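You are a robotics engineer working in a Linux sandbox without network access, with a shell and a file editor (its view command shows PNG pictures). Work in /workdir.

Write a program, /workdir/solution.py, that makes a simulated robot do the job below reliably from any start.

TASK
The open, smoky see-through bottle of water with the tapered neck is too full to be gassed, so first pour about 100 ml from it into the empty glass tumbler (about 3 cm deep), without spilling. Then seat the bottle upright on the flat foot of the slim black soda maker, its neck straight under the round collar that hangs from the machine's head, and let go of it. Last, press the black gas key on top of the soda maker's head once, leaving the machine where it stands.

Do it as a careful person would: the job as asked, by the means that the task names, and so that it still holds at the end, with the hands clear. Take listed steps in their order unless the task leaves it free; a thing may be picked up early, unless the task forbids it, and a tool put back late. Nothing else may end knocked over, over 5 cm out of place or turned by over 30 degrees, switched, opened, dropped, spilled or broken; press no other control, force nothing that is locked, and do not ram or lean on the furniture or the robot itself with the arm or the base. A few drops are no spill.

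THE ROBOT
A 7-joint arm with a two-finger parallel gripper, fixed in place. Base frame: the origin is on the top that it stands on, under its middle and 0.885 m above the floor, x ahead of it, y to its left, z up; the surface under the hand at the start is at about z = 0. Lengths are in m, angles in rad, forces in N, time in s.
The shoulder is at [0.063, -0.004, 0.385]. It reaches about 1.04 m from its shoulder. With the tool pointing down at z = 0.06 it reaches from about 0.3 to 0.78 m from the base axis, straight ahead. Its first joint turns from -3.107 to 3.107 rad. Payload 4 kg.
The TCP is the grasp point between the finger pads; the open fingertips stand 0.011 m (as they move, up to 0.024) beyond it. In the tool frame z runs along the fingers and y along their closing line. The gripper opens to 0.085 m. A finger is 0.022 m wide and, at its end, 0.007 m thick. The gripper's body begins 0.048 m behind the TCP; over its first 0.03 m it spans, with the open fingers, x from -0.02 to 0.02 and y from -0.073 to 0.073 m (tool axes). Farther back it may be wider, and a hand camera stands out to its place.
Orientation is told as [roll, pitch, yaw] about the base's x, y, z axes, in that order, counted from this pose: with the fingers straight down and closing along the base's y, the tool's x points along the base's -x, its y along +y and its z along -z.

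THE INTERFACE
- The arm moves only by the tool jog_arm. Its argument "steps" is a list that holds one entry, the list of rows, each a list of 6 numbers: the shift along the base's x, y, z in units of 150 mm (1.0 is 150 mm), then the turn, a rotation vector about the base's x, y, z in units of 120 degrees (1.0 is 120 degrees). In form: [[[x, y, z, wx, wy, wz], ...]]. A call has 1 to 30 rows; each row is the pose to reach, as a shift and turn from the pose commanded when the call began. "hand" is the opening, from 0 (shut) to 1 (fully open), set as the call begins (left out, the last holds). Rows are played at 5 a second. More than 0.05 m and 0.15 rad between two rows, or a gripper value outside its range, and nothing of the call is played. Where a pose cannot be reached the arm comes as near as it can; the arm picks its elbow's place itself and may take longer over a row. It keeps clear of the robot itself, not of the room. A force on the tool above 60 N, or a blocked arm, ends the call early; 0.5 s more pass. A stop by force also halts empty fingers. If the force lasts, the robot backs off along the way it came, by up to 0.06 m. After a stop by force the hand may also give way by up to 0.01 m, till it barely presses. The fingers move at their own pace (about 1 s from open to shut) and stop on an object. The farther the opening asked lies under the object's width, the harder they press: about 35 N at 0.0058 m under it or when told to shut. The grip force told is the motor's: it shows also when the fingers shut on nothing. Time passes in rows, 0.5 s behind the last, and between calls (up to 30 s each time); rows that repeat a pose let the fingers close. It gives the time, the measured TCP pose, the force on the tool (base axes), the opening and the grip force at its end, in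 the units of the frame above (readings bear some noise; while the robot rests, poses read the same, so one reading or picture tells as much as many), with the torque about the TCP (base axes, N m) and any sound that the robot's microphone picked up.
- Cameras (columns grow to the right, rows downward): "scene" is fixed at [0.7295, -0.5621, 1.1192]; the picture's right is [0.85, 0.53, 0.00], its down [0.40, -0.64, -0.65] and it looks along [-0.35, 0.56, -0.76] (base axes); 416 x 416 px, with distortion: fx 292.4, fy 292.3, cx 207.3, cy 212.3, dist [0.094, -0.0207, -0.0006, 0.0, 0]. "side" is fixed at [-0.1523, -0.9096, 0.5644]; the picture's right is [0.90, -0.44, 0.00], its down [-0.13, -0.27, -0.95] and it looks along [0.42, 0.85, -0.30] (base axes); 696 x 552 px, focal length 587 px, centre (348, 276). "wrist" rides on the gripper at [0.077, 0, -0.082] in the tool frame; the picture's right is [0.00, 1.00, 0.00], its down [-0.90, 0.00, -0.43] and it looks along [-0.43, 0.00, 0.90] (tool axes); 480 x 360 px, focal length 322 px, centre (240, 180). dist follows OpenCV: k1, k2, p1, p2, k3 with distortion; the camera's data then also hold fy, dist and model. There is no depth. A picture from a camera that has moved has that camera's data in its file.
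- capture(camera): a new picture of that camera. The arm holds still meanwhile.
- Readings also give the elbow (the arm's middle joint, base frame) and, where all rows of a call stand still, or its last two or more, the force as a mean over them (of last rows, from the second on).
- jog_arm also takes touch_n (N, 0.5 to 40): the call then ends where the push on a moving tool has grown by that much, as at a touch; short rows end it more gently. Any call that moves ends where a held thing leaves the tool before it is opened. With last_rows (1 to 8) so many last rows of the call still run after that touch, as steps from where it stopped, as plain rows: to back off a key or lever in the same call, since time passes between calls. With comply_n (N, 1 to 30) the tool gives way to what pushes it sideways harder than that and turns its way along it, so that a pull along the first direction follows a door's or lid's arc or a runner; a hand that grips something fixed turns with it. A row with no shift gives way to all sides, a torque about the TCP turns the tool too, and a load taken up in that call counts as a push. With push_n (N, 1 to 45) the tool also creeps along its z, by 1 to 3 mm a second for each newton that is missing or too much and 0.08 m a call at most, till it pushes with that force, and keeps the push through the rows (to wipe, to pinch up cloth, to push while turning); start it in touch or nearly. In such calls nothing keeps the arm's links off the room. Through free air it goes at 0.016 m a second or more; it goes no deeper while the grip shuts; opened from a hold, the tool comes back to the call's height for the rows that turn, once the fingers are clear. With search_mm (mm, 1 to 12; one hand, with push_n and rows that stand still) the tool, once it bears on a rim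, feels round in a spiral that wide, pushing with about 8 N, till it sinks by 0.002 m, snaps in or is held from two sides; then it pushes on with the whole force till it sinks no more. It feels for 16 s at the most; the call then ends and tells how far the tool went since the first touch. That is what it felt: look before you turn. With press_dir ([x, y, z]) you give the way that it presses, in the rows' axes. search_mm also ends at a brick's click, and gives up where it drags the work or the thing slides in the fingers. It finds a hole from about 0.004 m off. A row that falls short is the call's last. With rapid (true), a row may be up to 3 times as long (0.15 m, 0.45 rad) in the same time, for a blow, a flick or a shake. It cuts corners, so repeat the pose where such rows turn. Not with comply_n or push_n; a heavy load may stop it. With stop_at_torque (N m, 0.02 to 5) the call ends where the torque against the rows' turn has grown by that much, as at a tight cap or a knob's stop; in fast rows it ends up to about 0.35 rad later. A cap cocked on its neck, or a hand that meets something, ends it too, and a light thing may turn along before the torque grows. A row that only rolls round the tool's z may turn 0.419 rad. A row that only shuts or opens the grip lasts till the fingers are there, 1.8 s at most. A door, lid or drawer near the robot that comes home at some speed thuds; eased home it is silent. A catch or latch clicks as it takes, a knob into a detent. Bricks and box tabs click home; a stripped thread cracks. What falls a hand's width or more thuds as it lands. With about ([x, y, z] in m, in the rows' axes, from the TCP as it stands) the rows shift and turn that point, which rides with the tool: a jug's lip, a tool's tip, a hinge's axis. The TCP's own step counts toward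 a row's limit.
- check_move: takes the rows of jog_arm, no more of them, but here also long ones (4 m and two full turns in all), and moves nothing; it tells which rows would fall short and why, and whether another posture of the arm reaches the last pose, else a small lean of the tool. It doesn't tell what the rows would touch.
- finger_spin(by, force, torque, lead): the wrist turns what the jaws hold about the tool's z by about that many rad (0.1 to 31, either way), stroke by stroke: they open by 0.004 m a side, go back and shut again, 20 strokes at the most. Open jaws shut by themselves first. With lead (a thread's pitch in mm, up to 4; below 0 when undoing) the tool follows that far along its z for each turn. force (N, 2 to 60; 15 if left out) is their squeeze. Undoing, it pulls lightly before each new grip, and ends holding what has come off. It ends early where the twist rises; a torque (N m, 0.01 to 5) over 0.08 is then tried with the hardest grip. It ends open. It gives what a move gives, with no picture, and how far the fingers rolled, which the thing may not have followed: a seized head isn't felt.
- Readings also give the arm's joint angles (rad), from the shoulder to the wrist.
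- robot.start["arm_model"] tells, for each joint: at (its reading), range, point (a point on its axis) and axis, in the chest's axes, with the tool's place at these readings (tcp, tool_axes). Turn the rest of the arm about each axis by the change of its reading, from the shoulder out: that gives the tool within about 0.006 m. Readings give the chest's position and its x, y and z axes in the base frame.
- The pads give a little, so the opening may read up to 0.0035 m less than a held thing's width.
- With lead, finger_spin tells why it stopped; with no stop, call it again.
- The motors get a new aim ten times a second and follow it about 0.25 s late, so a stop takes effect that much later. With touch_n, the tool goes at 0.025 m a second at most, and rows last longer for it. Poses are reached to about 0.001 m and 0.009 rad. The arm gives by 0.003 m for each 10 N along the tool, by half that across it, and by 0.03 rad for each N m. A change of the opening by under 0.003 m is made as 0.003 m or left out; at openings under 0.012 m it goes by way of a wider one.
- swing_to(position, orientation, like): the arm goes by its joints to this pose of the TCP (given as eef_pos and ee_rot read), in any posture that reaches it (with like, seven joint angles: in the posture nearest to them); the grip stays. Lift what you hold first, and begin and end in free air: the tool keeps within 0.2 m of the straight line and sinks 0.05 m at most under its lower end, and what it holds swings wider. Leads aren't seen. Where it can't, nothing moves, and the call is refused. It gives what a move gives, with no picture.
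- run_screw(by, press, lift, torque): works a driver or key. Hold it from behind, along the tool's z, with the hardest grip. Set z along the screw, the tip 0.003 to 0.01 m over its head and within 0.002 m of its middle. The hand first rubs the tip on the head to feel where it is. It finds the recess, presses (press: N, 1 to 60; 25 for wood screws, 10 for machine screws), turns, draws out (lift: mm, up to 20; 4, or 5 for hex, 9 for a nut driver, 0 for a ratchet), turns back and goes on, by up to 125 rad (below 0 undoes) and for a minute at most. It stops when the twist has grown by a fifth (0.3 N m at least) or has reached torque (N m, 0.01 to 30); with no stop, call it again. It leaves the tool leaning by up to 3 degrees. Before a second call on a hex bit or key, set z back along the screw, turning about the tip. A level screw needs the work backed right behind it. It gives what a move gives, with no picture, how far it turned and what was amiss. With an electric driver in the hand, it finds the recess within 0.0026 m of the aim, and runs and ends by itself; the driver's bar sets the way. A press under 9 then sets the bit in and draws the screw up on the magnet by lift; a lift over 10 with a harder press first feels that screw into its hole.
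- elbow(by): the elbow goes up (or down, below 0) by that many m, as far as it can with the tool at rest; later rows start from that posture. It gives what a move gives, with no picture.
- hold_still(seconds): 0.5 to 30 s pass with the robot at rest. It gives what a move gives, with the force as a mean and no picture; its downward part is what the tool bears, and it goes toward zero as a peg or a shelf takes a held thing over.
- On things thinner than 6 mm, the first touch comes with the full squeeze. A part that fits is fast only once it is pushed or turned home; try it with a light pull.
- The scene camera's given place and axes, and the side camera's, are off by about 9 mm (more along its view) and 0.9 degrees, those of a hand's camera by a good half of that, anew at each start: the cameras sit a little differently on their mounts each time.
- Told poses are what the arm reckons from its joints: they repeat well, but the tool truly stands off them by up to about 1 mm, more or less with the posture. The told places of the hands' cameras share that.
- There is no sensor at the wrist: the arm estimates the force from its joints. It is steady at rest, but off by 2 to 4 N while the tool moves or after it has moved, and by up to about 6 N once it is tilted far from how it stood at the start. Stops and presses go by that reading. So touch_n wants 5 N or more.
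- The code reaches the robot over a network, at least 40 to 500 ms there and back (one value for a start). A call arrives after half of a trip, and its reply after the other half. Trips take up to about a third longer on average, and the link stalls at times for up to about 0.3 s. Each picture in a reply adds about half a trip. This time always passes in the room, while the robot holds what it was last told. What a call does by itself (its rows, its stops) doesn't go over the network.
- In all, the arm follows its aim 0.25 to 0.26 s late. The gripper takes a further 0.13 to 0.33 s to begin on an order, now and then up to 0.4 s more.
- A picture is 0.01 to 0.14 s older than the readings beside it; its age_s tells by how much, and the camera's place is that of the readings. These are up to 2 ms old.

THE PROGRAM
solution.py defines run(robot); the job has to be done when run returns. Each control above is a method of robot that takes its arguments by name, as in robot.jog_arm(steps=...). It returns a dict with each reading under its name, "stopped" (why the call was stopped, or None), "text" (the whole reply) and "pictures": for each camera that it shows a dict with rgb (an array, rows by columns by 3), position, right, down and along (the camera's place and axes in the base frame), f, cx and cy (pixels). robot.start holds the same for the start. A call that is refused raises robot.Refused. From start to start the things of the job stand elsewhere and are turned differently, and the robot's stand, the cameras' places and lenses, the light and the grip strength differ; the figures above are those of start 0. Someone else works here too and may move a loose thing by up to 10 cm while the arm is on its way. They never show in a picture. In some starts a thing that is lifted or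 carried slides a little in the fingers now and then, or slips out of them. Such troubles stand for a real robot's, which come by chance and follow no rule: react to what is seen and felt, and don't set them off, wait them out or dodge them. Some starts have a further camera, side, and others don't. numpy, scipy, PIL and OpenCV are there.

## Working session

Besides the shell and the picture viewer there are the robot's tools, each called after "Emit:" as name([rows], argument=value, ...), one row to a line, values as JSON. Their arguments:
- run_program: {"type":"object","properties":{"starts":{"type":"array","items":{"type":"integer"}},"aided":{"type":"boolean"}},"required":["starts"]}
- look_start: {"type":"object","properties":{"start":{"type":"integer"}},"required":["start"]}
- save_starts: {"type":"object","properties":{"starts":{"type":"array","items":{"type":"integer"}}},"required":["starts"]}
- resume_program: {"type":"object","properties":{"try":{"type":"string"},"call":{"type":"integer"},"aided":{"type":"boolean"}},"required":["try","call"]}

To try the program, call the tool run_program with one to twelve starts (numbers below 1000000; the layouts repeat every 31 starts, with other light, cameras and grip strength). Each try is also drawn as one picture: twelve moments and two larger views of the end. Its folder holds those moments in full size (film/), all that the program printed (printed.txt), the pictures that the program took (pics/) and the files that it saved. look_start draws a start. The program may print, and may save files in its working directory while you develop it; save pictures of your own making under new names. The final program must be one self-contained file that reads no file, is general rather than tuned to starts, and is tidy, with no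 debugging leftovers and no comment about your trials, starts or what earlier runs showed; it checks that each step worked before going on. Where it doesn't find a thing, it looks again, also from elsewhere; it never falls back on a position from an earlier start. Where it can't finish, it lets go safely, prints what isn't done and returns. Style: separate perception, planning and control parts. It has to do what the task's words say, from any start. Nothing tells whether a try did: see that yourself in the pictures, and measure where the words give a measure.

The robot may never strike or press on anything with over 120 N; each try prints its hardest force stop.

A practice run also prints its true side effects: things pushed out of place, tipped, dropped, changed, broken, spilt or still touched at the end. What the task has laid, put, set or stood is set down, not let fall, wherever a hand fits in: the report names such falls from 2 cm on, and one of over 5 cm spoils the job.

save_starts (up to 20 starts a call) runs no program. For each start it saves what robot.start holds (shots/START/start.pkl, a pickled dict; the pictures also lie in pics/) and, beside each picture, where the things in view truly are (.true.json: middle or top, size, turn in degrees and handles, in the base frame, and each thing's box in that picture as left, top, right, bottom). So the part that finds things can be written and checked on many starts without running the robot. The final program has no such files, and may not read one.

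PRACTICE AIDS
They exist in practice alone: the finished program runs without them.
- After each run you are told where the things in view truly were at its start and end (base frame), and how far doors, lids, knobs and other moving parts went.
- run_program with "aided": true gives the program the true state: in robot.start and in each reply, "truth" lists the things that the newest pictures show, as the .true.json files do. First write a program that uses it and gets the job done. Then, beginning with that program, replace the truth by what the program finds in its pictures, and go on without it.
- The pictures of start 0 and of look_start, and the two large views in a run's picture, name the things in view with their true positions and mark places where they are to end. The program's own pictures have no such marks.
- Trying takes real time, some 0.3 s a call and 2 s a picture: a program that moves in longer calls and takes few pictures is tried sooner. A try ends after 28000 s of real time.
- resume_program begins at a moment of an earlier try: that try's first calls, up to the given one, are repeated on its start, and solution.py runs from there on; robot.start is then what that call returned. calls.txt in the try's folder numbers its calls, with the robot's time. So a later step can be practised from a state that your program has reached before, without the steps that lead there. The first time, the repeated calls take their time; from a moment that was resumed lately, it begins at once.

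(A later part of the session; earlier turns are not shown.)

```bash
cd /workdir && cat src/e_motion.py src/d_plan.py
```

```text
# ---------------------------------------------------------------------------
# Control: single motions
# ---------------------------------------------------------------------------

class Driver:
    """Sends motions to the robot and keeps its newest readings."""

    def __init__(self, robot):
        self.robot, self.arm, self.reading = robot, Arm(robot.start), robot.start
        self.clicks = 0

    @property
    def q(self):
        return np.array(self.reading["joint angles"])

    @property
    def tcp(self):
        return np.array(self.reading["eef_pos"])

    @property
    def axes(self):
        return Rotation.from_euler("xyz", self.reading["ee_rot"]).as_matrix() @ TOOL_DOWN

    @property
    def opening(self):
        return self.reading["opening"]

    def _call(self, control, **arguments):
        try:
            self.reading = control(**arguments)
        except self.robot.Refused as refusal:
            raise Trouble(f"the robot refused a motion ({refusal})") from None
        self.clicks += "click" in str(self.reading.get("heard"))
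        return self.reading["stopped"] or ("out of reach" if "out of reach" in self.reading["text"] else None)

    def swing(self, route):
        for q in swing_stops(self.arm, route):
            tcp, tool = (part[0] for part in self.arm.forward(q)[:2])
            with warnings.catch_warnings():
                warnings.simplefilter("ignore")
                angles = Rotation.from_matrix(tool @ TOOL_DOWN).as_euler("xyz")
            try:
                stop = self._call(self.robot.swing_to, position=tcp.tolist(), orientation=angles.tolist(),
                                  like=q.tolist())
            except Trouble:
                stop = self.glide(*self.arm.forward(joint_line(self.q, q)[1:])[:2])
            if stop:
                raise Trouble(f"a swing was stopped ({stop})")

    def play(self, position, axes, **options):
        """Plays poses as the rows of one call. Returns why the robot stopped early, or None."""
        rows = np.hstack([(position - self.tcp) / 0.15, rotvec_of(axes @ self.axes.T) / rad(120)])
        return self._call(self.robot.jog_arm, steps=[rows.tolist()], **options)

    def glide(self, position, axes, speed=0.12, spin=0.45, **options):
        """Moves on through the poses, easing in and out. Returns why the robot stopped early, or None."""
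        position = np.vstack([self.tcp, position])
        turns = Rotation.from_matrix(np.concatenate([self.axes[None], np.reshape(axes, (-1, 3, 3))]))
        times = np.r_[0, np.cumsum(1e-6 + np.maximum(np.linalg.norm(np.diff(position, axis=0), axis=1) / speed,
                                                     (turns[1:] * turns[:-1].inv()).magnitude() / spin))]
        ends = np.linspace(0, times[-1], int(times[-1] / 3.7) + 2)
        for begin, end in zip(ends, ends[1:]):
            rows = int((end - begin) * np.pi / 2 / 0.2) + 1
            at = np.minimum(begin + (end - begin) * np.sin(np.pi / 2 * np.arange(1, rows + 1) / rows) ** 2, end)
            stop = self.play(np.column_stack([np.interp(at, times, axis) for axis in position.T]),
                             Slerp(times, turns)(at).as_matrix(), **options)
            if stop:
                return stop
        return None

    def set_opening(self, width):
        self._call(self.robot.jog_arm, steps=[[[0.0] * 6]], hand=float(np.clip(width / FULL_OPENING, 0, 1)))

    def wait(self, seconds):
        self._call(self.robot.hold_still, seconds=seconds)

    def picture(self, camera="wrist"):
        return self.robot.capture(camera=camera)["pictures"][camera]


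# ---------------------------------------------------------------------------
# Planning
# ---------------------------------------------------------------------------

CEILING = 1.05


class Arm:
    """Kinematics, for many postures at once."""

    def __init__(self, start):
        model, chest = start["arm_model"], np.array(start["chest position"])
        self.at = np.array(model["at"])
        self.low, self.high = np.array(model["range"]).T
        self.points = np.array(model["point"]) + chest
        self.axes = unit(np.array(model["axis"]))
        self.tcp = np.array(model["tcp"]) + chest
        self.tool = turn(rotvec_of(np.array(model["tool_axes"]).T))
        self.cross = np.cross(np.eye(3), self.axes[:, None])

    def forward(self, q):
        """The TCP, the tool's axes, and a point and the direction of each joint's axis."""
        change = np.atleast_2d(q) - self.at
        count = len(change)
        rot, shift = np.tile(np.eye(3), (count, 1, 1)), np.zeros((count, 3))
        points, axes = np.empty((count, 7, 3)), np.empty((count, 7, 3))
        for i, cross in enumerate(self.cross):
            points[:, i], axes[:, i] = rot @ self.points[i] + shift, rot @ self.axes[i]
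            angle = change[:, i, None, None]
            rot = rot @ (np.eye(3) + np.sin(angle) * cross + (1 - np.cos(angle)) * (cross @ cross))
            shift = points[:, i] - rot @ self.points[i]
        return rot @ self.tcp + shift, rot @ self.tool, points, axes

    def follow(self, q, position, axes, rounds=3):
        """Reaches poses by the least joint motion, as the robot's own jog does."""
        q = np.atleast_2d(q)
        for _ in range(rounds):
            tcp, tool, points, joints = self.forward(q)
            jacobian = np.concatenate([np.cross(joints, tcp[:, None] - points), joints], 2)
            error = np.concatenate([position - tcp, rotvec_of(axes @ tool.transpose(0, 2, 1))], 1)
            gram = jacobian.transpose(0, 2, 1) @ jacobian + 1e-4 * np.eye(6)
            step = (jacobian @ np.linalg.solve(gram, error[..., None]))[..., 0]
            q = q + step * np.minimum(1.0, 0.5 / (np.abs(step).max(1, keepdims=True) + 1e-9))
        return q, np.linalg.norm(error, axis=1) < 2e-3

    def solve(self, position, axes, rng, tries):
        """Postures for each of the poses, and the number of the pose that each one reaches."""
        which = np.repeat(np.arange(len(position)), tries)
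        wrist = position[which] - 0.31 * axes[which, :, 2]
        seeds = rng.normal([0, 0.7, 0, 1.7, 0, 0, 0], [0, 0.4, 0.9, 0.3, 1.0, 0.9, 1.0], (len(which), 7))
        seeds[:, 0] = np.arctan2(wrist[:, 1], wrist[:, 0] - self.points[0, 0]) + 0.7 * seeds[:, 2]
        q, reached = self.follow(seeds, position[which], axes[which], rounds=18)
        q = wrap(q)
        good = reached & (self.room(q) > 0.12)
        return q[good], which[good]

    def room(self, q):
        """How far the joints are from their ends; the straight elbow counts as one."""
        ends = np.minimum(q - self.low, self.high - q)
        return np.minimum(ends.min(-1), q[..., 3] - 0.25)


def distance_to(solids, points):
    """Signed distance from each point to the nearest of the solids."""
    x, y, z = (points[..., i].astype(np.float32) for i in range(3))
    nearest = np.full(x.shape, 9.0, np.float32)
    for cx, cy, yaw, half_x, half_y, rounding, bottom, top in np.array(solids, np.float32).reshape(-1, 8):
        dx, dy = x - cx, y - cy
        a = np.abs(dx * np.cos(yaw) + dy * np.sin(yaw)) - half_x
        b = np.abs(dy * np.cos(yaw) - dx * np.sin(yaw)) - half_y
        level = np.hypot(np.maximum(a, 0), np.maximum(b, 0)) + np.minimum(np.maximum(a, b), 0) - rounding
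        height = np.maximum(bottom - z, z - top)
        outside = np.hypot(np.maximum(level, 0), np.maximum(height, 0))
        nearest = np.minimum(nearest, outside + np.minimum(np.maximum(level, height), 0))
    return nearest


@dataclass
class Space:
    """What a motion has to keep clear of.

    The hand is meant to come close to the `taken` solids and its load to the `served` ones;
    the `ground` solids count for the load alone.
    """
    arm: Arm
    solids: list
    opening: float = FULL_OPENING
    load: np.ndarray = field(default_factory=lambda: np.zeros((0, 4)))
    taken: list = field(default_factory=list)
    served: list = field(default_factory=list)
    ground: list = field(default_factory=list)

    def gaps(self, q):
        """The least gaps of the hand, the load and the arm's two links (0.015 m less), and the hand's height."""
        tcp, tool, points, _ = self.arm.forward(q)
        shoulder, upper_arm = points[:, 1, None], (points[:, 3] - points[:, 1])[:, None]
        fixed, gaps, heights = self.solids + STAND_SOLIDS, [], []
        for balls, solids in ((hand_balls(self.opening), self.served), (self.load, self.ground)):
            centres = tcp[:, None] + balls[:, :3] @ tool.transpose(0, 2, 1)
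            share = np.clip(((centres - shoulder) * upper_arm).sum(2) / (upper_arm ** 2).sum(2), 0, 1)
            gap = np.min([distance_to(fixed + BASE_COLUMN + solids, centres), CEILING - centres[..., 2],
                          np.linalg.norm(centres - shoulder - share[..., None] * upper_arm, axis=2) - 0.062], 0)
            gaps.append((gap - balls[:, 3]).min(1, initial=1.0))
            heights.append((centres[..., 2] - balls[:, 3]).min(1, initial=1.0))
        for a, b, balls, own in ((1, 3, UPPER_ARM, []), (3, 5, FOREARM, BASE_COLUMN)):
            share, radius = np.array(balls).T
            centres = points[:, a, None] + share[:, None] * (points[:, b] - points[:, a])[:, None]
            gap = np.minimum(distance_to(fixed + self.taken + self.served + own, centres), centres[..., 2])
            gaps.append((gap - radius).min(1) - 0.015)
        return np.array(gaps + heights[:1])

    def clearance(self, q):
        return self.gaps(q).min(0)

    def track(self, q, position, axes, least=0.008):
        """Follows paths (n, steps) from n postures. Gives the last postures and each path's risk."""
        q, alive, worst = q.copy(), np.arange(len(q)), np.zeros((6, len(q)))
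        risk = np.full(len(q), np.inf)
        least = np.minimum(least, self.gaps(q) - 0.002) if len(q) else least
        for step in range(position.shape[1]):
            if not len(alive):
                break
            before = q[alive]
            q[alive], reached = self.arm.follow(before, position[alive, step], axes[alive, step])
            gaps, room = self.gaps(q[alive]), self.arm.room(q[alive])
            now = np.vstack([np.exp(-gaps / 0.015), np.exp(-room / 0.12) * 3]) * 4
            worst[:, alive] = np.maximum(worst[:, alive], now) + now / position.shape[1]
            smooth = np.abs(q[alive] - before).max(1) < 0.45
            alive = alive[reached & smooth & (gaps > least[:, alive]).all(0) & (room > 0.1)]
        risk[alive] = worst[:, alive].sum(0)
        return q, risk


def joint_line(a, b, step=0.04):
    return np.linspace(a, b, int(np.abs(b - a).max() / step) + 2)


def line_check(space, start, goal):
    """A test for straight joint motions on the way from start to goal.

    They keep clear of the solids, and above a bottle wherever it may stand; near their ends, as far as these do.
    """
    ends = space.gaps(np.array([start, goal])) - 0.004
    margins = np.array([0.035, 0.035, 0.025, 0.025, BOTTLE_HEIGHT + 0.015])[:, None]

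    def free(a, b):
        line = joint_line(a, b)
        near_ends = [ends[:, k, None] + 0.04 * np.abs(line - end).max(1) for k, end in enumerate((start, goal))]
        return bool((space.gaps(line) > np.minimum(margins, np.minimum(*near_ends))).all())
    return free


def joint_route(space, start, goal, rng):
    """Postures that lead from start to goal by straight, free joint motions, or None."""
    free = line_check(space, start, goal)

    def grow(tree, toward, reach):
        nearest = int(np.argmin([np.linalg.norm(node - toward) for node, _ in tree]))
        way = toward - tree[nearest][0]
        node = tree[nearest][0] + way * min(1.0, reach / (np.linalg.norm(way) + 1e-9))
        if not free(tree[nearest][0], node):
            return None
        tree.append((node, nearest))
        return node

    def branch(tree):
        nodes, index = [], len(tree) - 1
        while index is not None:
            nodes.append(tree[index][0])
            index = tree[index][1]
        return nodes

    if free(start, goal):
        return [start, goal]
    trees = [[(start, None)], [(goal, None)]]
    for round_ in range(900):
        one, other = trees[round_ % 2], trees[1 - round_ % 2]
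        sample = start + rng.random() * (goal - start) + rng.normal(0, 0.25 + round_ / 500, 7)
        node = grow(one, np.clip(sample, space.arm.low + 0.4, space.arm.high - 0.15), 0.7)
        if node is not None and grow(other, node, np.inf) is not None:
            break
    else:
        return None
    route = branch(trees[0])[::-1] + branch(trees[1])[1:]
    for _ in range(80):
        dense = np.vstack([joint_line(a, b, 0.2)[:-1] for a, b in zip(route, route[1:])] + [goal])
        corners = [k for k, q in enumerate(dense) if any(np.array_equal(q, node) for node in route)]
        i, j = np.sort(rng.choice(len(dense), 2, replace=False))
        if any(i < k < j for k in corners) and free(dense[i], dense[j]):
            route = [dense[k] for k in sorted({i, j, *corners}) if not i < k < j]
    return route


def swing_stops(arm, route):
    """Cuts a route into swings so short that the robot takes each one straight."""
    def pieces(a, b):
        tcp = arm.forward(np.linspace(a, b, 9))[0]
        bow = np.linalg.norm(tcp - np.linspace(tcp[0], tcp[-1], 9), axis=1).max()
        sag = min(tcp[0, 2], tcp[-1, 2]) - tcp[:, 2].min()
        if bow < 0.08 and sag < 0.02 and np.abs(b - a).max() < 1.6:
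            return [b]
        return pieces(a, (a + b) / 2) + pieces((a + b) / 2, b)
    return [stop for a, b in zip(route, route[1:]) for stop in pieces(a, b)]


def way_up(space, q, height):
    """The posture straight above q with the TCP at that height, or as near to it as is free; None if there is none."""
    tcp, tool = (part[0] for part in space.arm.forward(q)[:2])
    lifts = (height - tcp[2]) * np.array([1.0, 0.7, 0.4])
    position = tcp + lifts[:, None, None] * np.linspace(0, 1, 8)[:, None] * UP
    tops, risks = space.track(np.tile(q, (3, 1)), position, np.tile(tool, (3, 8, 1, 1)))
    free = np.isfinite(risks) & (lifts > 0.02)
    return tops[np.argmax(free)] if free.any() else None


def way_out(space, q, start, end, rise):
    """The TCP's path from start to `rise` above end; at another height or cut short, if that keeps the hand clearer."""
    reach, lift = np.array(list(itertools.product((1.0, 0.5), (0.0, 0.03, 0.06, 0.12)))).T
    share = np.linspace(0.0, 1.0, 13)[1:, None]
    paths = start + reach[:, None, None] * share * (end - start) + lift[:, None, None] * np.minimum(4 * share, 1) * UP
    q, gaps = np.tile(q, (len(paths), 1)), np.full(len(paths), 0.008)
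    tool = space.arm.forward(q)[1]
    for position in paths.transpose(1, 0, 2):
        q, reached = space.arm.follow(q, position, tool)
        gaps = np.minimum(gaps, np.where(reached, space.clearance(q), -0.1))
    return paths[np.argmax(gaps - 0.05 * np.abs(lift - rise) + 0.012 * reach)]


def camera_poses(target, azimuths, dips, distances):
    """Tool poses from which the hand's camera looks at the target."""
    azimuth, dip, distance = np.array(list(itertools.product(azimuths, dips, distances))).T
    axes = tool_axes(azimuth, dip - CAMERA_DIP)
    return target - distance[:, None] * tool_axes(azimuth, dip)[..., 2] - axes @ CAMERA_PLACE, axes


def route_to_any(space, start, position, axes, rng, cost=0.0, margin=0.03):
    """A route to the handiest of these tool poses, and that pose's number."""
    q, which = space.arm.solve(position, axes, rng, max(6, 200 // len(position)))
    near, reached = space.arm.follow(np.tile(start, (len(position), 1)), position, axes, rounds=25)
    reached &= space.arm.room(near) > 0.12
    q, which = np.vstack([q, near[reached]]), np.r_[which, np.flatnonzero(reached)]
    if len(q):
        gap = space.clearance(q)
        price = (np.broadcast_to(cost, len(position))[which] + 0.15 * np.linalg.norm(q - start, axis=1)
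                 + 0.1 * np.abs(q[:, [2, 4, 6]]).sum(1) - 10 * np.minimum(gap, 0.07)
                 - 2 * np.minimum(space.arm.room(q), 0.35))
        choice = []
        for k in np.argsort(price):
            if gap[k] > margin and len(choice) < 8 and all(np.abs(q[k] - q[other]).max() > 0.25 for other in choice):
                choice.append(k)
        straight = [k for k in choice
                    if price[k] < price[choice[0]] + 0.5 and line_check(space, start, q[k])(start, q[k])]
        for k in straight + choice[:3]:
            route = joint_route(space, start, q[k], rng)
            if route is not None:
                return route, which[k]
    raise Trouble("no free way to that pose")


# Handling the bottle. A place is (x, y, height of its base, azimuth of the hand).

CARRY_HEIGHT = 0.015
APPROACH = 0.11
POUR_DISTANCE = 0.12
SEAT_RUN = 0.115
RELEASE_OPENING = 0.081


@dataclass(frozen=True)
class Grip:
    """A hold on the upright bottle: the TCP's height on it, the hand's pitch, and how far its axis lies ahead."""
    height: float
    pitch: float
    ahead: float

    def poses(self, places):
        azimuth = places[..., 3]
        return places[..., :3] + self.height * UP - self.ahead * heading(azimuth), tool_axes(azimuth, self.pitch)

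    def frame(self, tcp, tool):
        """The middle of the held bottle's base, and its axes."""
        axes = tool @ tool_axes(0.0, self.pitch).T
        return tcp + axes @ [self.ahead, 0.0, -self.height], axes

    def place(self, tcp, tool):
        base, axes = self.frame(tcp, tool)
        return np.r_[base, np.arctan2(axes[1, 0], axes[0, 0])]

    def shifted(self, shift):
        return Grip(self.height - shift[2], np.clip(self.pitch - shift[3], rad(8), rad(30)), self.ahead + shift[0])

    def space(self, arm, scene, *served):
        """The space for the hand with the bottle in it."""
        z = np.array([0.02, 0.05, 0.08, 0.11, 0.135, 0.16, 0.185, 0.21])
        centres = np.c_[np.full(len(z), self.ahead), np.zeros(len(z)), z - self.height] @ tool_axes(0.0, self.pitch)
        return Space(arm, scene.solids_but("bottle", *served), RELEASE_OPENING,
                     np.c_[centres, bottle_radius(z) + 0.003], served=scene.solids(*served),
                     ground=[] if served else unfit_ground(scene.station))


POURING_GRIP = Grip(0.083, rad(13), 0.003)  # at the tilted bottle's centre of mass
CARRYING_GRIP = Grip(0.1, rad(18), 0.003)  # keeps the wrist above the tumbler
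SEATING_GRIP = Grip(0.1, rad(18), 0.007)  # keeps the knuckles short of the canister


def backed_off(places, distances):
    """For each place, the places that lie so far back along the hand's azimuth."""
    back = np.pad(heading(places[..., 3]), [(0, 0)] * (places.ndim - 1) + [(0, 1)])
    return places[..., None, :] - np.asarray(distances)[:, None] * back[..., None, :]


def at_height(places, z):
    return places * [1, 1, 0, 1] + [0, 0, z, 0]


@dataclass
class Starts:
    """Ways to take the bottle: postures before and at the grasp, the lifted bottle's places, their risks."""
    before: np.ndarray
    holding: np.ndarray
    places: np.ndarray
    risks: np.ndarray


@dataclass
class Goals:
    """Places to carry the bottle to in a grip, and the tool's path that follows at each through its own space."""
    grip: Grip
    places: np.ndarray
    costs: np.ndarray
    position: np.ndarray
    axes: np.ndarray
    space: Space
    least: float = 0.008
    risks: np.ndarray = None

    def rated(self, rng):
        """The goals with the least risk of each one's path in any posture."""
        q, which = self.space.arm.solve(self.position[:, 0], self.axes[:, 0], rng, max(6, 600 // len(self.places)))
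        free = self.space.clearance(q) > self.least
        risks = np.full(len(self.places), np.inf)
        np.minimum.at(risks, which[free], self.follow(q[free], which[free]))
        return replace(self, risks=risks)

    def follow(self, q, which):
        return self.space.track(q, self.position[which], self.axes[which], self.least)[1]


@dataclass
class Carry:
    """The posture before the grasp (None: as the arm stands), the grip, and the places to carry the bottle through."""
    before: np.ndarray
    grip: Grip
    places: np.ndarray
    cost: float

    @property
    def span(self):
        return np.linalg.norm(np.ptp(self.places[:, :2], axis=0))


def grasp_starts(arm, scene, grip, q, rng, azimuth=None):
    """All ways to take the standing bottle; with an azimuth, only the way on from posture q."""
    anew = azimuth is None
    azimuth = np.arange(-np.pi, np.pi, rad(5)) if anew else np.array([azimuth])
    places = np.c_[np.tile(on_table(scene.bottle), (len(azimuth), 1)), azimuth]
    position, axes = grip.poses(backed_off(places, np.linspace(APPROACH, 0.0, 6)))
    space = Space(arm, scene.solids_but("bottle"), taken=scene.solids("bottle"))
    before, which = arm.solve(position[:, 0], axes[:, 0], rng, 24) if anew else (q[None], np.array([0]))
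    if anew:
        free = space.clearance(before) > 0.012
        before, which = before[free], which[free]
    holding, risks = space.track(before, position[which], axes[which], least=0.005)
    risks += 0.15 * np.linalg.norm(before - q, axis=1)
    good = np.isfinite(risks)
    return Starts(before[good], holding[good], at_height(places[which[good]], CARRY_HEIGHT), risks[good])


def plan_carry(space, starts, goals, rng, samples=900):
    """The least risky way from one of the starts to one of the goals, low over the table; None if there is none."""
    if not len(starts.places) or not np.isfinite(goals.risks).any():
        return None
    ways = goals.places - starts.places[:, None]
    ways[..., 3] = wrap(ways[..., 3])
    prior = (starts.risks[:, None] + goals.risks + goals.costs + 0.7 * np.abs(ways[..., 3])
             + 2 * np.linalg.norm(ways[..., :2], axis=2)).ravel()
    best, share = None, np.linspace(0.0, 1.0, 33)[:, None]
    for warmth in (0.5, 1.2, 3.0, 6.0):
        weight = np.exp((prior.min() - prior) / warmth)
        start, goal = np.divmod(rng.choice(len(prior), samples, p=weight / weight.sum()), len(goals.places))
        bows = rng.normal(0, [0.1, 0.1, 0.0, 0.35], (2, samples, 4)) * rng.uniform(-0.3, 1.5, (samples, 1)).clip(0)
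        places = (starts.places[start, None] + share * ways[start, goal][:, None]
                  + np.sin(np.pi * share) * bows[0][:, None] + 0.3 * np.sin(2 * np.pi * share) * bows[1][:, None])
        q, costs = space.track(starts.holding[start], *goals.grip.poses(places))
        on = np.flatnonzero(np.isfinite(costs))
        costs[on] += goals.follow(q[on], goal[on])
        costs += (starts.risks[start] + goals.costs[goal]
                  + np.linalg.norm(np.diff(places, axis=1) * [4, 4, 4, 0.8], axis=2).sum(1))
        k = int(np.argmin(costs))
        if np.isfinite(costs[k]) and (best is None or costs[k] < best.cost):
            best = Carry(starts.before[start[k]], goals.grip, places[k], costs[k])
        if best is not None and best.cost < prior.min() + 2.5 + 2 * warmth:
            break
    return best


def stretches(places):
    """Cuts a carry so short that a bottle which slips onto the table is not dragged over before the next look."""
    steps = np.diff(places, axis=0)
    lengthwise = np.abs((steps[:, :3] * heading(places[1:, 3])).sum(1)) / 0.04
    way = np.r_[0, np.cumsum(np.maximum(lengthwise, np.linalg.norm(steps * [1, 1, 1, 0.2], axis=1) / 0.15) + 1e-6)]
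    at = np.linspace(0, way[-1], 6 * int(way[-1] + 1) + 1)[1:]
    return np.column_stack([np.interp(at, way, axis) for axis in places.T]).reshape(-1, 6, 4)


def staging_goals(arm, scene, goals, rng, count=400):
    """Places at or near the handiest of the goals, where the bottle can stand to be taken anew from any side."""
    total = goals.risks + goals.costs
    weight = (1 + total - total.min()) ** -2.0
    which = rng.choice(len(total), count, p=weight / weight.sum())
    offsets = rng.normal(0, 1, (count, 2)) * rng.choice([0.0, 0.0, 0.04, 0.12], (count, 1))
    turns = rng.uniform(-np.pi, np.pi, count) * np.sqrt(rng.random(count))
    places = goals.places[which] + np.c_[offsets, np.zeros(count), turns]
    return Goals(CARRYING_GRIP, places, total[which] + 40 * np.linalg.norm(offsets, axis=1) + 0.5 * np.abs(turns),
                 *CARRYING_GRIP.poses(backed_off(at_height(places, 0.0), np.linspace(0.0, APPROACH, 5))),
                 Space(arm, scene.solids_but("bottle"))).rated(rng)


# Pouring.

def water_volume(level):
    z = np.linspace(BOTTLE_WALL, level, 200)
    return 1e6 * np.pi * np.mean((bottle_radius(z) - BOTTLE_WALL) ** 2) * np.ptp(z)


def kept_volume(tilt):
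    """What stays in the bottle at this tilt."""
    z = np.linspace(BOTTLE_WALL, BOTTLE_HEIGHT, 400)
    radius = bottle_radius(z) - BOTTLE_WALL
    shore = np.clip((radius[-1] - (BOTTLE_HEIGHT - z) / np.tan(tilt)) / radius, -1, 1)
    return 1e6 * np.mean(radius ** 2 * (np.arccos(shore) - shore * np.sqrt(1 - shore ** 2))) * np.ptp(z)


def tilt_keeping(volume):
    return brentq(lambda tilt: kept_volume(tilt) - np.clip(volume, 200, 640), rad(5), rad(95))


def pour_poses(grip, places, tumbler, tilts):
    """The tool's poses while the bottle tilts from its places till its lip is over the tumbler."""
    ahead, tilts = unit((on_table(tumbler) - places[:, :3]) * [1, 1, 0])[:, None], np.asarray(tilts)
    spin = turn((np.cross(UP, ahead) * tilts[:, None]).reshape(-1, 3)).reshape(len(places), -1, 3, 3)
    share = np.sin(np.pi / 2 * np.minimum(tilts / rad(55), 1.0))[:, None]
    upright_lip = places[:, None, :3] + NECK_RADIUS * ahead + BOTTLE_HEIGHT * UP
    lip = (1 - share) * upright_lip + share * (on_table(tumbler) + 0.004 * ahead)
    over_table = CARRY_HEIGHT + BOTTLE_HEIGHT * np.cos(tilts) + (BODY_RADIUS - NECK_RADIUS) * np.sin(tilts)
    lip[..., 2] = np.maximum(over_table, TUMBLER_HEIGHT + 0.022 + 0.055 * np.cos(tilts))
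    tcp, tool = grip.poses(places)
    return lip + (spin @ (tcp[:, None] - upright_lip)[..., None])[..., 0], spin @ tool[:, None]


def pour_goals(arm, scene, rng):
    """Places beside the tumbler. Best is to tilt sideways, so that the bottle lies on the lower finger."""
    sides = rad([-90, -75, -60, -45, -30, 30, 45, 60, 75, 90])
    toward, side = np.array(list(itertools.product(np.arange(-np.pi, np.pi, rad(7.5)), sides))).T
    places = np.c_[on_table(scene.tumbler, CARRY_HEIGHT) - POUR_DISTANCE * heading(toward), toward - side]
    moves = (POURING_GRIP.poses(backed_off(at_height(places, 0.0), np.linspace(APPROACH, 0.0, 4))),
             pour_poses(POURING_GRIP, places, scene.tumbler, rad(np.arange(0, 88, 6.2))))
    standing = distance_to(unfit_ground(scene.station), places[:, :3]) > BODY_RADIUS + 0.015
    return Goals(POURING_GRIP, places, np.where(standing, 6 * (np.pi / 2 - np.abs(side)), np.inf),
                 *(np.concatenate(parts, 1) for parts in zip(*moves)),
                 POURING_GRIP.space(arm, scene, "tumbler")).rated(rng)


# Seating the bottle and pressing the key.

def seat_places(maker, azimuth, runs):
    """Places so far short of the seat: high enough for the foot's edge, then low enough for the collar."""
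    places = on_table(maker) - np.asarray(runs)[:, None] * heading(maker[2])
    places[:, 2] = FOOT_TOP + np.interp(runs, [0.05, 0.08], [0.004, 0.009])
    return np.c_[places, np.full(len(places), azimuth)]


def seat_goals(arm, scene, rng):
    """Places before the soda maker's foot, from which the hand passes best between the machine's neighbours."""
    ways = np.array([seat_places(scene.maker, azimuth, np.linspace(SEAT_RUN, 0.0, 12))
                     for azimuth in scene.maker[2] + rad(np.arange(-4.0, 16.0, 0.5))])
    position, axes = SEATING_GRIP.poses(ways)
    balls = hand_balls(RELEASE_OPENING)
    centres = position[:, -1, None] + balls[:, :3] @ axes[:, -1].transpose(0, 2, 1)
    gaps = np.minimum((distance_to(scene.solids_but("bottle"), centres) - balls[:, 3]).min(1), 0.01)
    return Goals(SEATING_GRIP, at_height(ways[:, 0], CARRY_HEIGHT), 3000 * (gaps.max() - gaps), position, axes,
                 SEATING_GRIP.space(arm, scene, "maker"), max(gaps.max() - 0.003, -0.006)).rated(rng)


def key_poses(maker, heights):
    """Tool poses (n, heights) whose shut fingertips' lowest edge lies so high over the gas key, and their costs."""
    azimuth, pitch = np.array(list(itertools.product(maker[2] + rad(np.arange(-10, 91, 10)),
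                                                     rad([30, 40, 50, 60, 70])))).T
    axes = np.repeat(tool_axes(azimuth, pitch)[:, None], len(heights), 1)
    return placed(KEY_TOP, maker) + np.asarray(heights)[:, None] * UP - axes @ SHUT_TIP, axes, np.abs(pitch - rad(55))
```

```bash
cd /workdir && cat src/f_look.py src/b_shapes.py
```

```text
# ---------------------------------------------------------------------------
# Control: looking
# ---------------------------------------------------------------------------

# Rounds of high views, as (azimuth, pitch, roll) of the tool in degrees.
SURVEYS = [[(65, 68, 0), (65, 33, 0), (38, 40, 20), (15, 68, 0), (10, 33, 0), (-40, 68, 0)],
           [(-85, 60, 0), (-35, 35, 0), (-10, 55, -25), (40, 68, 0), (50, 50, -25), (100, 55, 0)],
           [(135, 55, 0), (100, 30, 0), (25, 50, 0), (-70, 35, 0), (-130, 55, 0)]]
ALL_ROUND = rad(np.arange(-180.0, 180.0, 15.0))


class Looker:
    """Moves the open hand's camera about and keeps the scene up to date."""

    def __init__(self, driver, rng):
        self.driver, self.rng, self.scene = driver, rng, Scene()
        self.pictures, self.mount, self.rounds = [], None, 0
        self.overview, self.sightings, self.level = [], [], None
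        self.tumbler_doubted, self.false_alarms = False, 0

    def view(self):
        self.pictures.append(self.driver.picture())
        return View(self.pictures[-1]).set_mount(self.mount)

    def calibrate(self):
        self.mount = calibrate_mount(self.pictures[:12], self.mount)

    def survey(self):
        """Takes a new round of views from high over everything."""
        driver, pictures = self.driver, []
        space = Space(driver.arm, UNSEEN_SOLIDS if self.scene.station is None else self.scene.solids_but())
        for azimuth, pitch, roll in rad(SURVEYS[self.rounds % len(SURVEYS)]):
            out = np.array([0.0, 0.04, 0.08, 0.12])
            position = [0.06, 0.0, 0.56] + (0.66 - 0.27 * pitch + out)[:, None] * heading(azimuth)
            try:
                route, _ = route_to_any(space, driver.q, position, tool_axes(azimuth + 0 * out, pitch, roll),
                                        self.rng, 5 * out)
            except Trouble:
                continue
            driver.swing(route)
            pictures.append(driver.picture())
        self.rounds += 1
        self.pictures += pictures
        self.calibrate()
        self.overview = [View(picture).set_mount(self.mount) for picture in pictures]

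    def look_at(self, name, outline, pose, height, azimuths, dips, distances, doubtful=()):
        """A view of a thing's supposed pose, from where little of its outline is hidden."""
        driver = self.driver
        position, axes = camera_poses(on_table(pose, height), azimuths, rad(dips), distances)
        others, hidden = self.scene.solids_but(name) + STAND_SOLIDS + BASE_COLUMN, []
        for eye in position + axes @ CAMERA_PLACE:
            points = outline(pose[None], eye)[0][0]
            sight = eye + np.linspace(0.0, 0.98, 25)[:, None, None] * (points - eye)
            hidden.append((distance_to(others, sight) < 0.003).any(0).mean())
        space = Space(driver.arm, self.scene.solids_but() + list(doubtful))
        route, _ = route_to_any(space, driver.q, position, axes, self.rng,
                                5 * np.array(hidden) + self.rng.normal(0, 0.1, len(hidden)))
        driver.swing(route)
        return self.view()

    def find_all(self):
        views = []
        for _ in SURVEYS:
            self.survey()
            views += self.overview
            pose = find_station(views)
            if pose is not None:
                break
        else:
            raise Trouble("the soda maker was not found")
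        self.scene = Scene(pose, pose, placed(CANISTER_BAY, pose)[:2])
        for find in (self.find_bottle, self.find_tumbler):
            self.overview = views
            find()

    def _search(self, name, candidates, close_view, locate):
        """Looks closely at the likely places of a loose thing; first where it stood last, then all over."""
        last = getattr(self.scene, name)
        for attempt in range(4):
            if attempt == 0 and last is not None:
                places = [last]
            else:
                if attempt:
                    self.survey()
                places = candidates(self.overview, self.scene.solids_but(name) + unfit_ground(self.scene.station))
            for place in places:
                for _ in range(2):
                    setattr(self.scene, name, place)
                    try:
                        view = close_view(place)
                    except Trouble:
                        break
                    if locate(view):
                        return
                    seen = candidates([view], self.scene.solids_but(name) + unfit_ground(self.scene.station))
                    if not seen:
                        break
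                    place = seen[0]
            setattr(self.scene, name, last)
        raise Trouble(f"the {name} was not found standing on the table")

    def find_bottle(self):
        def close_view(place):
            return self.look_at("bottle", bottle_outline, place, 0.11, ALL_ROUND, (42, 52), (0.33, 0.38),
                                [post(place, 0.12, (0.0, 0.2))])
        self._search("bottle", bottle_candidates, close_view, self.locate_bottle)

    def find_tumbler(self):
        def close_view(place):
            return self.look_at("tumbler", tumbler_outline, place, 0.08, ALL_ROUND, (55, 68), (0.3, 0.36),
                                [post(self.scene.bottle, 0.1, (0.0, 0.2))])
        before = self.scene.tumbler
        self._search("tumbler", tumbler_candidates, close_view, self.locate_tumbler)
        if before is not None:
            self.false_alarms = self.false_alarms + 1 if np.linalg.norm(self.scene.tumbler - before) < 0.006 else 0
        self.tumbler_doubted = False

    def locate_bottle(self, view):
        """Refines the bottle's place in a close view. Tells whether it is there."""
        scene = self.scene
        view = view.relative_to(scene.ground(scene.bottle) * UP, np.eye(3))
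        place, share = search_near([view], bottle_outline, scene.bottle,
                                   scene.solids_but("bottle", "tumbler", "maker"), 0.021)
        if share < 0.7:
            place = find_standing(view, scene.bottle, self.level)
        if place is None:
            return False
        sightings = self.sightings[-2:] + [(view, place)]
        level = water_level(sightings) or self.level
        if level is not None:
            scene.bottle, self.sightings, self.level = place, sightings, level
        return level is not None

    def locate_tumbler(self, view):
        """Refines the tumbler's place in a close view. Tells whether it is there."""
        place, share = fit_outline([view], tumbler_outline, self.scene.tumbler, self.scene.solids_but("tumbler"),
                                   line=True)
        if share < 0.55:
            return False
        self.scene.tumbler = place
        return True

    def check_tumbler(self, view, bottle_base, bottle_axes):
        """Notes a doubt if the view should show the tumbler beside the bottle, but doesn't."""
        near = np.linalg.norm(view.eye[:2] - self.scene.tumbler) < 0.35
        if near and self.false_alarms < 2:
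            self.tumbler_doubted |= rim_missing(view, self.scene.tumbler, self.scene.solids_but("tumbler", "bottle"),
                                                bottle_base, bottle_axes)

    def maker_in_place(self, view):
        """Whether the soda maker's foot, with the bottle on it, shows where it was."""
        scene = self.scene
        maker, share = fit_outline([view], soda_maker_outline, scene.maker, scene.solids_but("maker"), reaches=(6, 3, 2))
        return share > 0.5 and np.linalg.norm(maker[:2] - scene.maker[:2]) < 0.004

    def find_maker(self):
        """Refines the poses of the soda maker and the canister beside it in close views."""
        scene, views = self.scene, []
        for dips in ((40, 46, 52), (58, 64, 70), (35, 45, 55, 65)):
            try:
                views.append(self.look_at("maker", soda_maker_outline, scene.maker, 0.13,
                                          scene.maker[2] + rad(np.arange(0, 26, 5)), dips, (0.38, 0.44, 0.5)))
            except Trouble:
                continue
            maker, share = fit_outline(views, soda_maker_outline, scene.maker, scene.solids_but("maker"))
            if share < 0.55:
                maker, share = search_near(views, soda_maker_outline, scene.maker, scene.solids_but("maker"), 0.1)
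            if share >= 0.55:
                break
        else:
            raise Trouble("the soda maker was not found from close by")
        scene.maker = maker
        for distance in (0.007, 0.11):
            canister, share = search_near(views, canister_outline, scene.canister, scene.solids_but("canister"), distance)
            if share > 0.5:
                scene.canister = canister
                return

    def forget_water(self):
        self.sightings, self.level = [], None

    def held_view(self):
        return View(self.driver.picture(), open_hand=False).set_mount(self.mount)

    def held_shift(self, grip):
        """How the bottle has shifted from this grip, or None if it isn't seen. Checks the tumbler as well."""
        view, (base, axes) = self.held_view(), grip.frame(self.driver.tcp, self.driver.axes)
        shift, score = find_held(view.relative_to(base, axes), grip.height, self.level if axes[2, 2] > 0.99 else None)
        self.check_tumbler(view, base, axes)
        return shift if score > 0.38 else None

    def held_level(self, grip):
        """The water's level in the upright bottle in hand, to be compared within one hold; None if unclear."""
        view = self.held_view().relative_to(*grip.frame(self.driver.tcp, self.driver.axes))
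        shift, _ = find_held(view, grip.height, None)
        if np.abs(shift[:3]).max() > 0.005:
            return None
        return water_level([(view.relative_to(shift[2] * UP, np.eye(3)), shift[:2])], sides=(180,))


# ---------------------------------------------------------------------------
# Shapes
# ---------------------------------------------------------------------------

BOTTLE_HEIGHT, SHOULDER_HEIGHT = 0.222, 0.14
BODY_RADIUS, NECK_RADIUS, BOTTLE_WALL = 0.038, 0.0168, 0.002
BOTTLE_PROFILE = np.array([(0.0, BODY_RADIUS), (SHOULDER_HEIGHT, BODY_RADIUS), (0.19, NECK_RADIUS),
                           (BOTTLE_HEIGHT, NECK_RADIUS)])
TUMBLER_RADIUS, RIM_RADIUS, TUMBLER_HEIGHT = 0.04, 0.0386, 0.092
CANISTER_RADIUS, CANISTER_HEIGHT = 0.048, 0.22

# The soda maker's frame: origin on the table under the collar, x into the machine.
FOOT_TOP, COLLAR_BOTTOM = 0.016, 0.248
KEY_TOP = np.array([0.025, 0.0, 0.345])


def bottle_radius(z):
    return np.interp(z, *BOTTLE_PROFILE.T)


def bottle_slope(z):
    return (bottle_radius(z + 1e-4) - bottle_radius(z - 1e-4)) / 2e-4


def block(x, y, z, pose=(0.0, 0.0, 0.0)):
    """A box by its spans in a thing's frame, as (x, y, yaw, half x, half y, rounding, bottom, top)."""
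    middle = placed([np.mean(x), np.mean(y), 0.0], pose)
    return (*middle[:2], pose[2], np.ptp(x) / 2, np.ptp(y) / 2, 0.0, *z)


def post(xy, radius, z):
    """An upright cylinder, in the same form as a block."""
    return (xy[0], xy[1], 0.0, 0.0, 0.0, radius, *z)


def soda_maker_solids(pose):
    return [block((-0.06, 0.15), (-0.049, 0.049), (0.0, FOOT_TOP), pose),
            block((0.055, 0.15), (-0.058, 0.05), (0.0, 0.335), pose),
            block((0.095, 0.135), (-0.04, 0.04), (0.335, 0.38), pose),
            block((-0.03, 0.1), (-0.03, 0.03), (0.29, 0.335), pose),
            post(pose, 0.028, (COLLAR_BOTTOM, 0.29))]


def appliance_solids(pose):
    """The ice maker with its lid's tab, the coffee machine, and the socket block with its leads.

    They make up one drinks station, whose frame is that of the soda maker's bay.
    """
    return [block((-0.12, 0.14), (0.072, 0.472), (0.0, 0.42), pose),
            block((-0.025, 0.045), (0.05, 0.072), (0.4, 0.415), pose),
            block((-0.355, -0.09), (0.47, 0.665), (0.0, 0.36), pose),
            block((-0.388, -0.336), (0.22, 0.425), (0.0, 0.122), pose),
            block((-0.336, -0.1), (0.34, 0.47), (0.0, 0.11), pose)]


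def unfit_ground(pose):
    """Where the bottle must not come to stand: beyond the table's edges and on the station's cable."""
    spans = [((-3.0, 3.0), (-3.0, -0.2)), ((-3.0, 3.0), (0.55, 3.0)), ((-3.0, -1.13), (-3.0, 3.0)),
             ((0.33, 3.0), (-3.0, 3.0)), ((-0.45, -0.38), (0.32, 0.44)), ((-0.48, -0.44), (0.44, 0.55))]
    return [block(x, y, (-1.0, 0.05), pose) for x, y in spans]


def bottle_solids(xy):
    return [post(xy, bottle_radius(z), (0.0, top))
            for z, top in ((0.0, 0.155), (0.155, 0.172), (0.172, 0.19), (0.19, BOTTLE_HEIGHT))]


@dataclass
class Scene:
    """Where the things stand: the station and the soda maker by (x, y, yaw), the others by (x, y)."""
    station: np.ndarray = None
    maker: np.ndarray = None
    canister: np.ndarray = None
    bottle: np.ndarray = None
    tumbler: np.ndarray = None

    def solids(self, *names):
        shapes = {"maker": soda_maker_solids, "bottle": bottle_solids,
                  "canister": lambda xy: [post(xy, CANISTER_RADIUS, (0.0, CANISTER_HEIGHT))],
                  "tumbler": lambda xy: [post(xy, TUMBLER_RADIUS, (0.0, TUMBLER_HEIGHT))]}
        return [solid for name in names if getattr(self, name) is not None
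                for solid in shapes[name](getattr(self, name))]

    def ground(self, xy):
        """The height at which a thing stands at this place."""
        return FOOT_TOP if distance_to(self.solids("maker")[:1], on_table(xy, FOOT_TOP / 2)) < 0 else 0.0

    def solids_but(self, *names):
        others = [name for name in ("maker", "canister", "bottle", "tumbler") if name not in names]
        return self.solids(*others) + appliance_solids(self.station)


STAND_SOLIDS = [block((-0.087, 0.132), (-0.128, 0.222), (0.0, 0.1)),
                post((-0.048, 0.17), 0.03, (0.0, 0.8)),
                block((-0.145, -0.015), (0.13, 0.21), (0.785, 0.865))]
BASE_COLUMN = [post((0.06, 0.0), 0.05, (0.0, 0.31)), post((0.06, 0.0), 0.08, (0.31, 0.44))]
UNSEEN_SOLIDS = [block((0.2, 2.0), (-2.0, 2.0), (0.0, 0.43), (0.06, 0.0, k * np.pi / 2)) for k in range(4)]

# Balls that cover the arm, as (share of the link's length, radius).
UPPER_ARM = [(0.3, 0.06), (0.45, 0.05), (0.6, 0.055), (0.75, 0.065), (0.88, 0.072), (1.0, 0.075)]
FOREARM = [(0.18, 0.068), (0.36, 0.056), (0.54, 0.048), (0.7, 0.052), (0.85, 0.058), (1.0, 0.06)]
FULL_OPENING = 0.085
SHUT_TIP = np.array([-0.009, 0.0, 0.023])
CAMERA_PLACE, CAMERA_DIP = np.array([0.077, 0.0, -0.082]), rad(25.5)


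def hand_balls(opening):
    """Balls (x, y, z, radius) in the tool frame that cover the hand at this opening."""
    inward = (FULL_OPENING - opening) / 2
    forward = np.sqrt(0.0666 ** 2 - (0.055 - inward) ** 2) - 0.0375
    balls = [(0, 0, -0.26, 0.052), (0, 0, -0.22, 0.044), (0, 0, -0.185, 0.042), (0, 0, -0.15, 0.042),
             (0, 0, -0.115, 0.04), (0, 0.018, -0.07, 0.024), (0, -0.018, -0.07, 0.024),
             (0.055, 0.03, -0.155, 0.026), (0.055, -0.03, -0.155, 0.026),
             (0.052, 0, -0.115, 0.014), (0.082, 0, -0.094, 0.022),
             (-0.047, 0, -0.12, 0.022), (-0.047, 0, -0.097, 0.022)]
    for side in (-1, 1):
        balls += [(0, side * 0.056, -0.082, 0.016), (0, side * (0.06 - inward / 2), -0.06, 0.014)]
        for x in (-0.008, 0.008):
            balls += [(x, side * (0.0675 - inward), -0.04 + forward, 0.007),
                      (x * 0.7, side * (0.048 - inward), -0.018 + forward, 0.008),
                      (x * 0.7, side * (0.046 - inward), 0.004 + forward, 0.008)]
    return np.array(balls, float)
```

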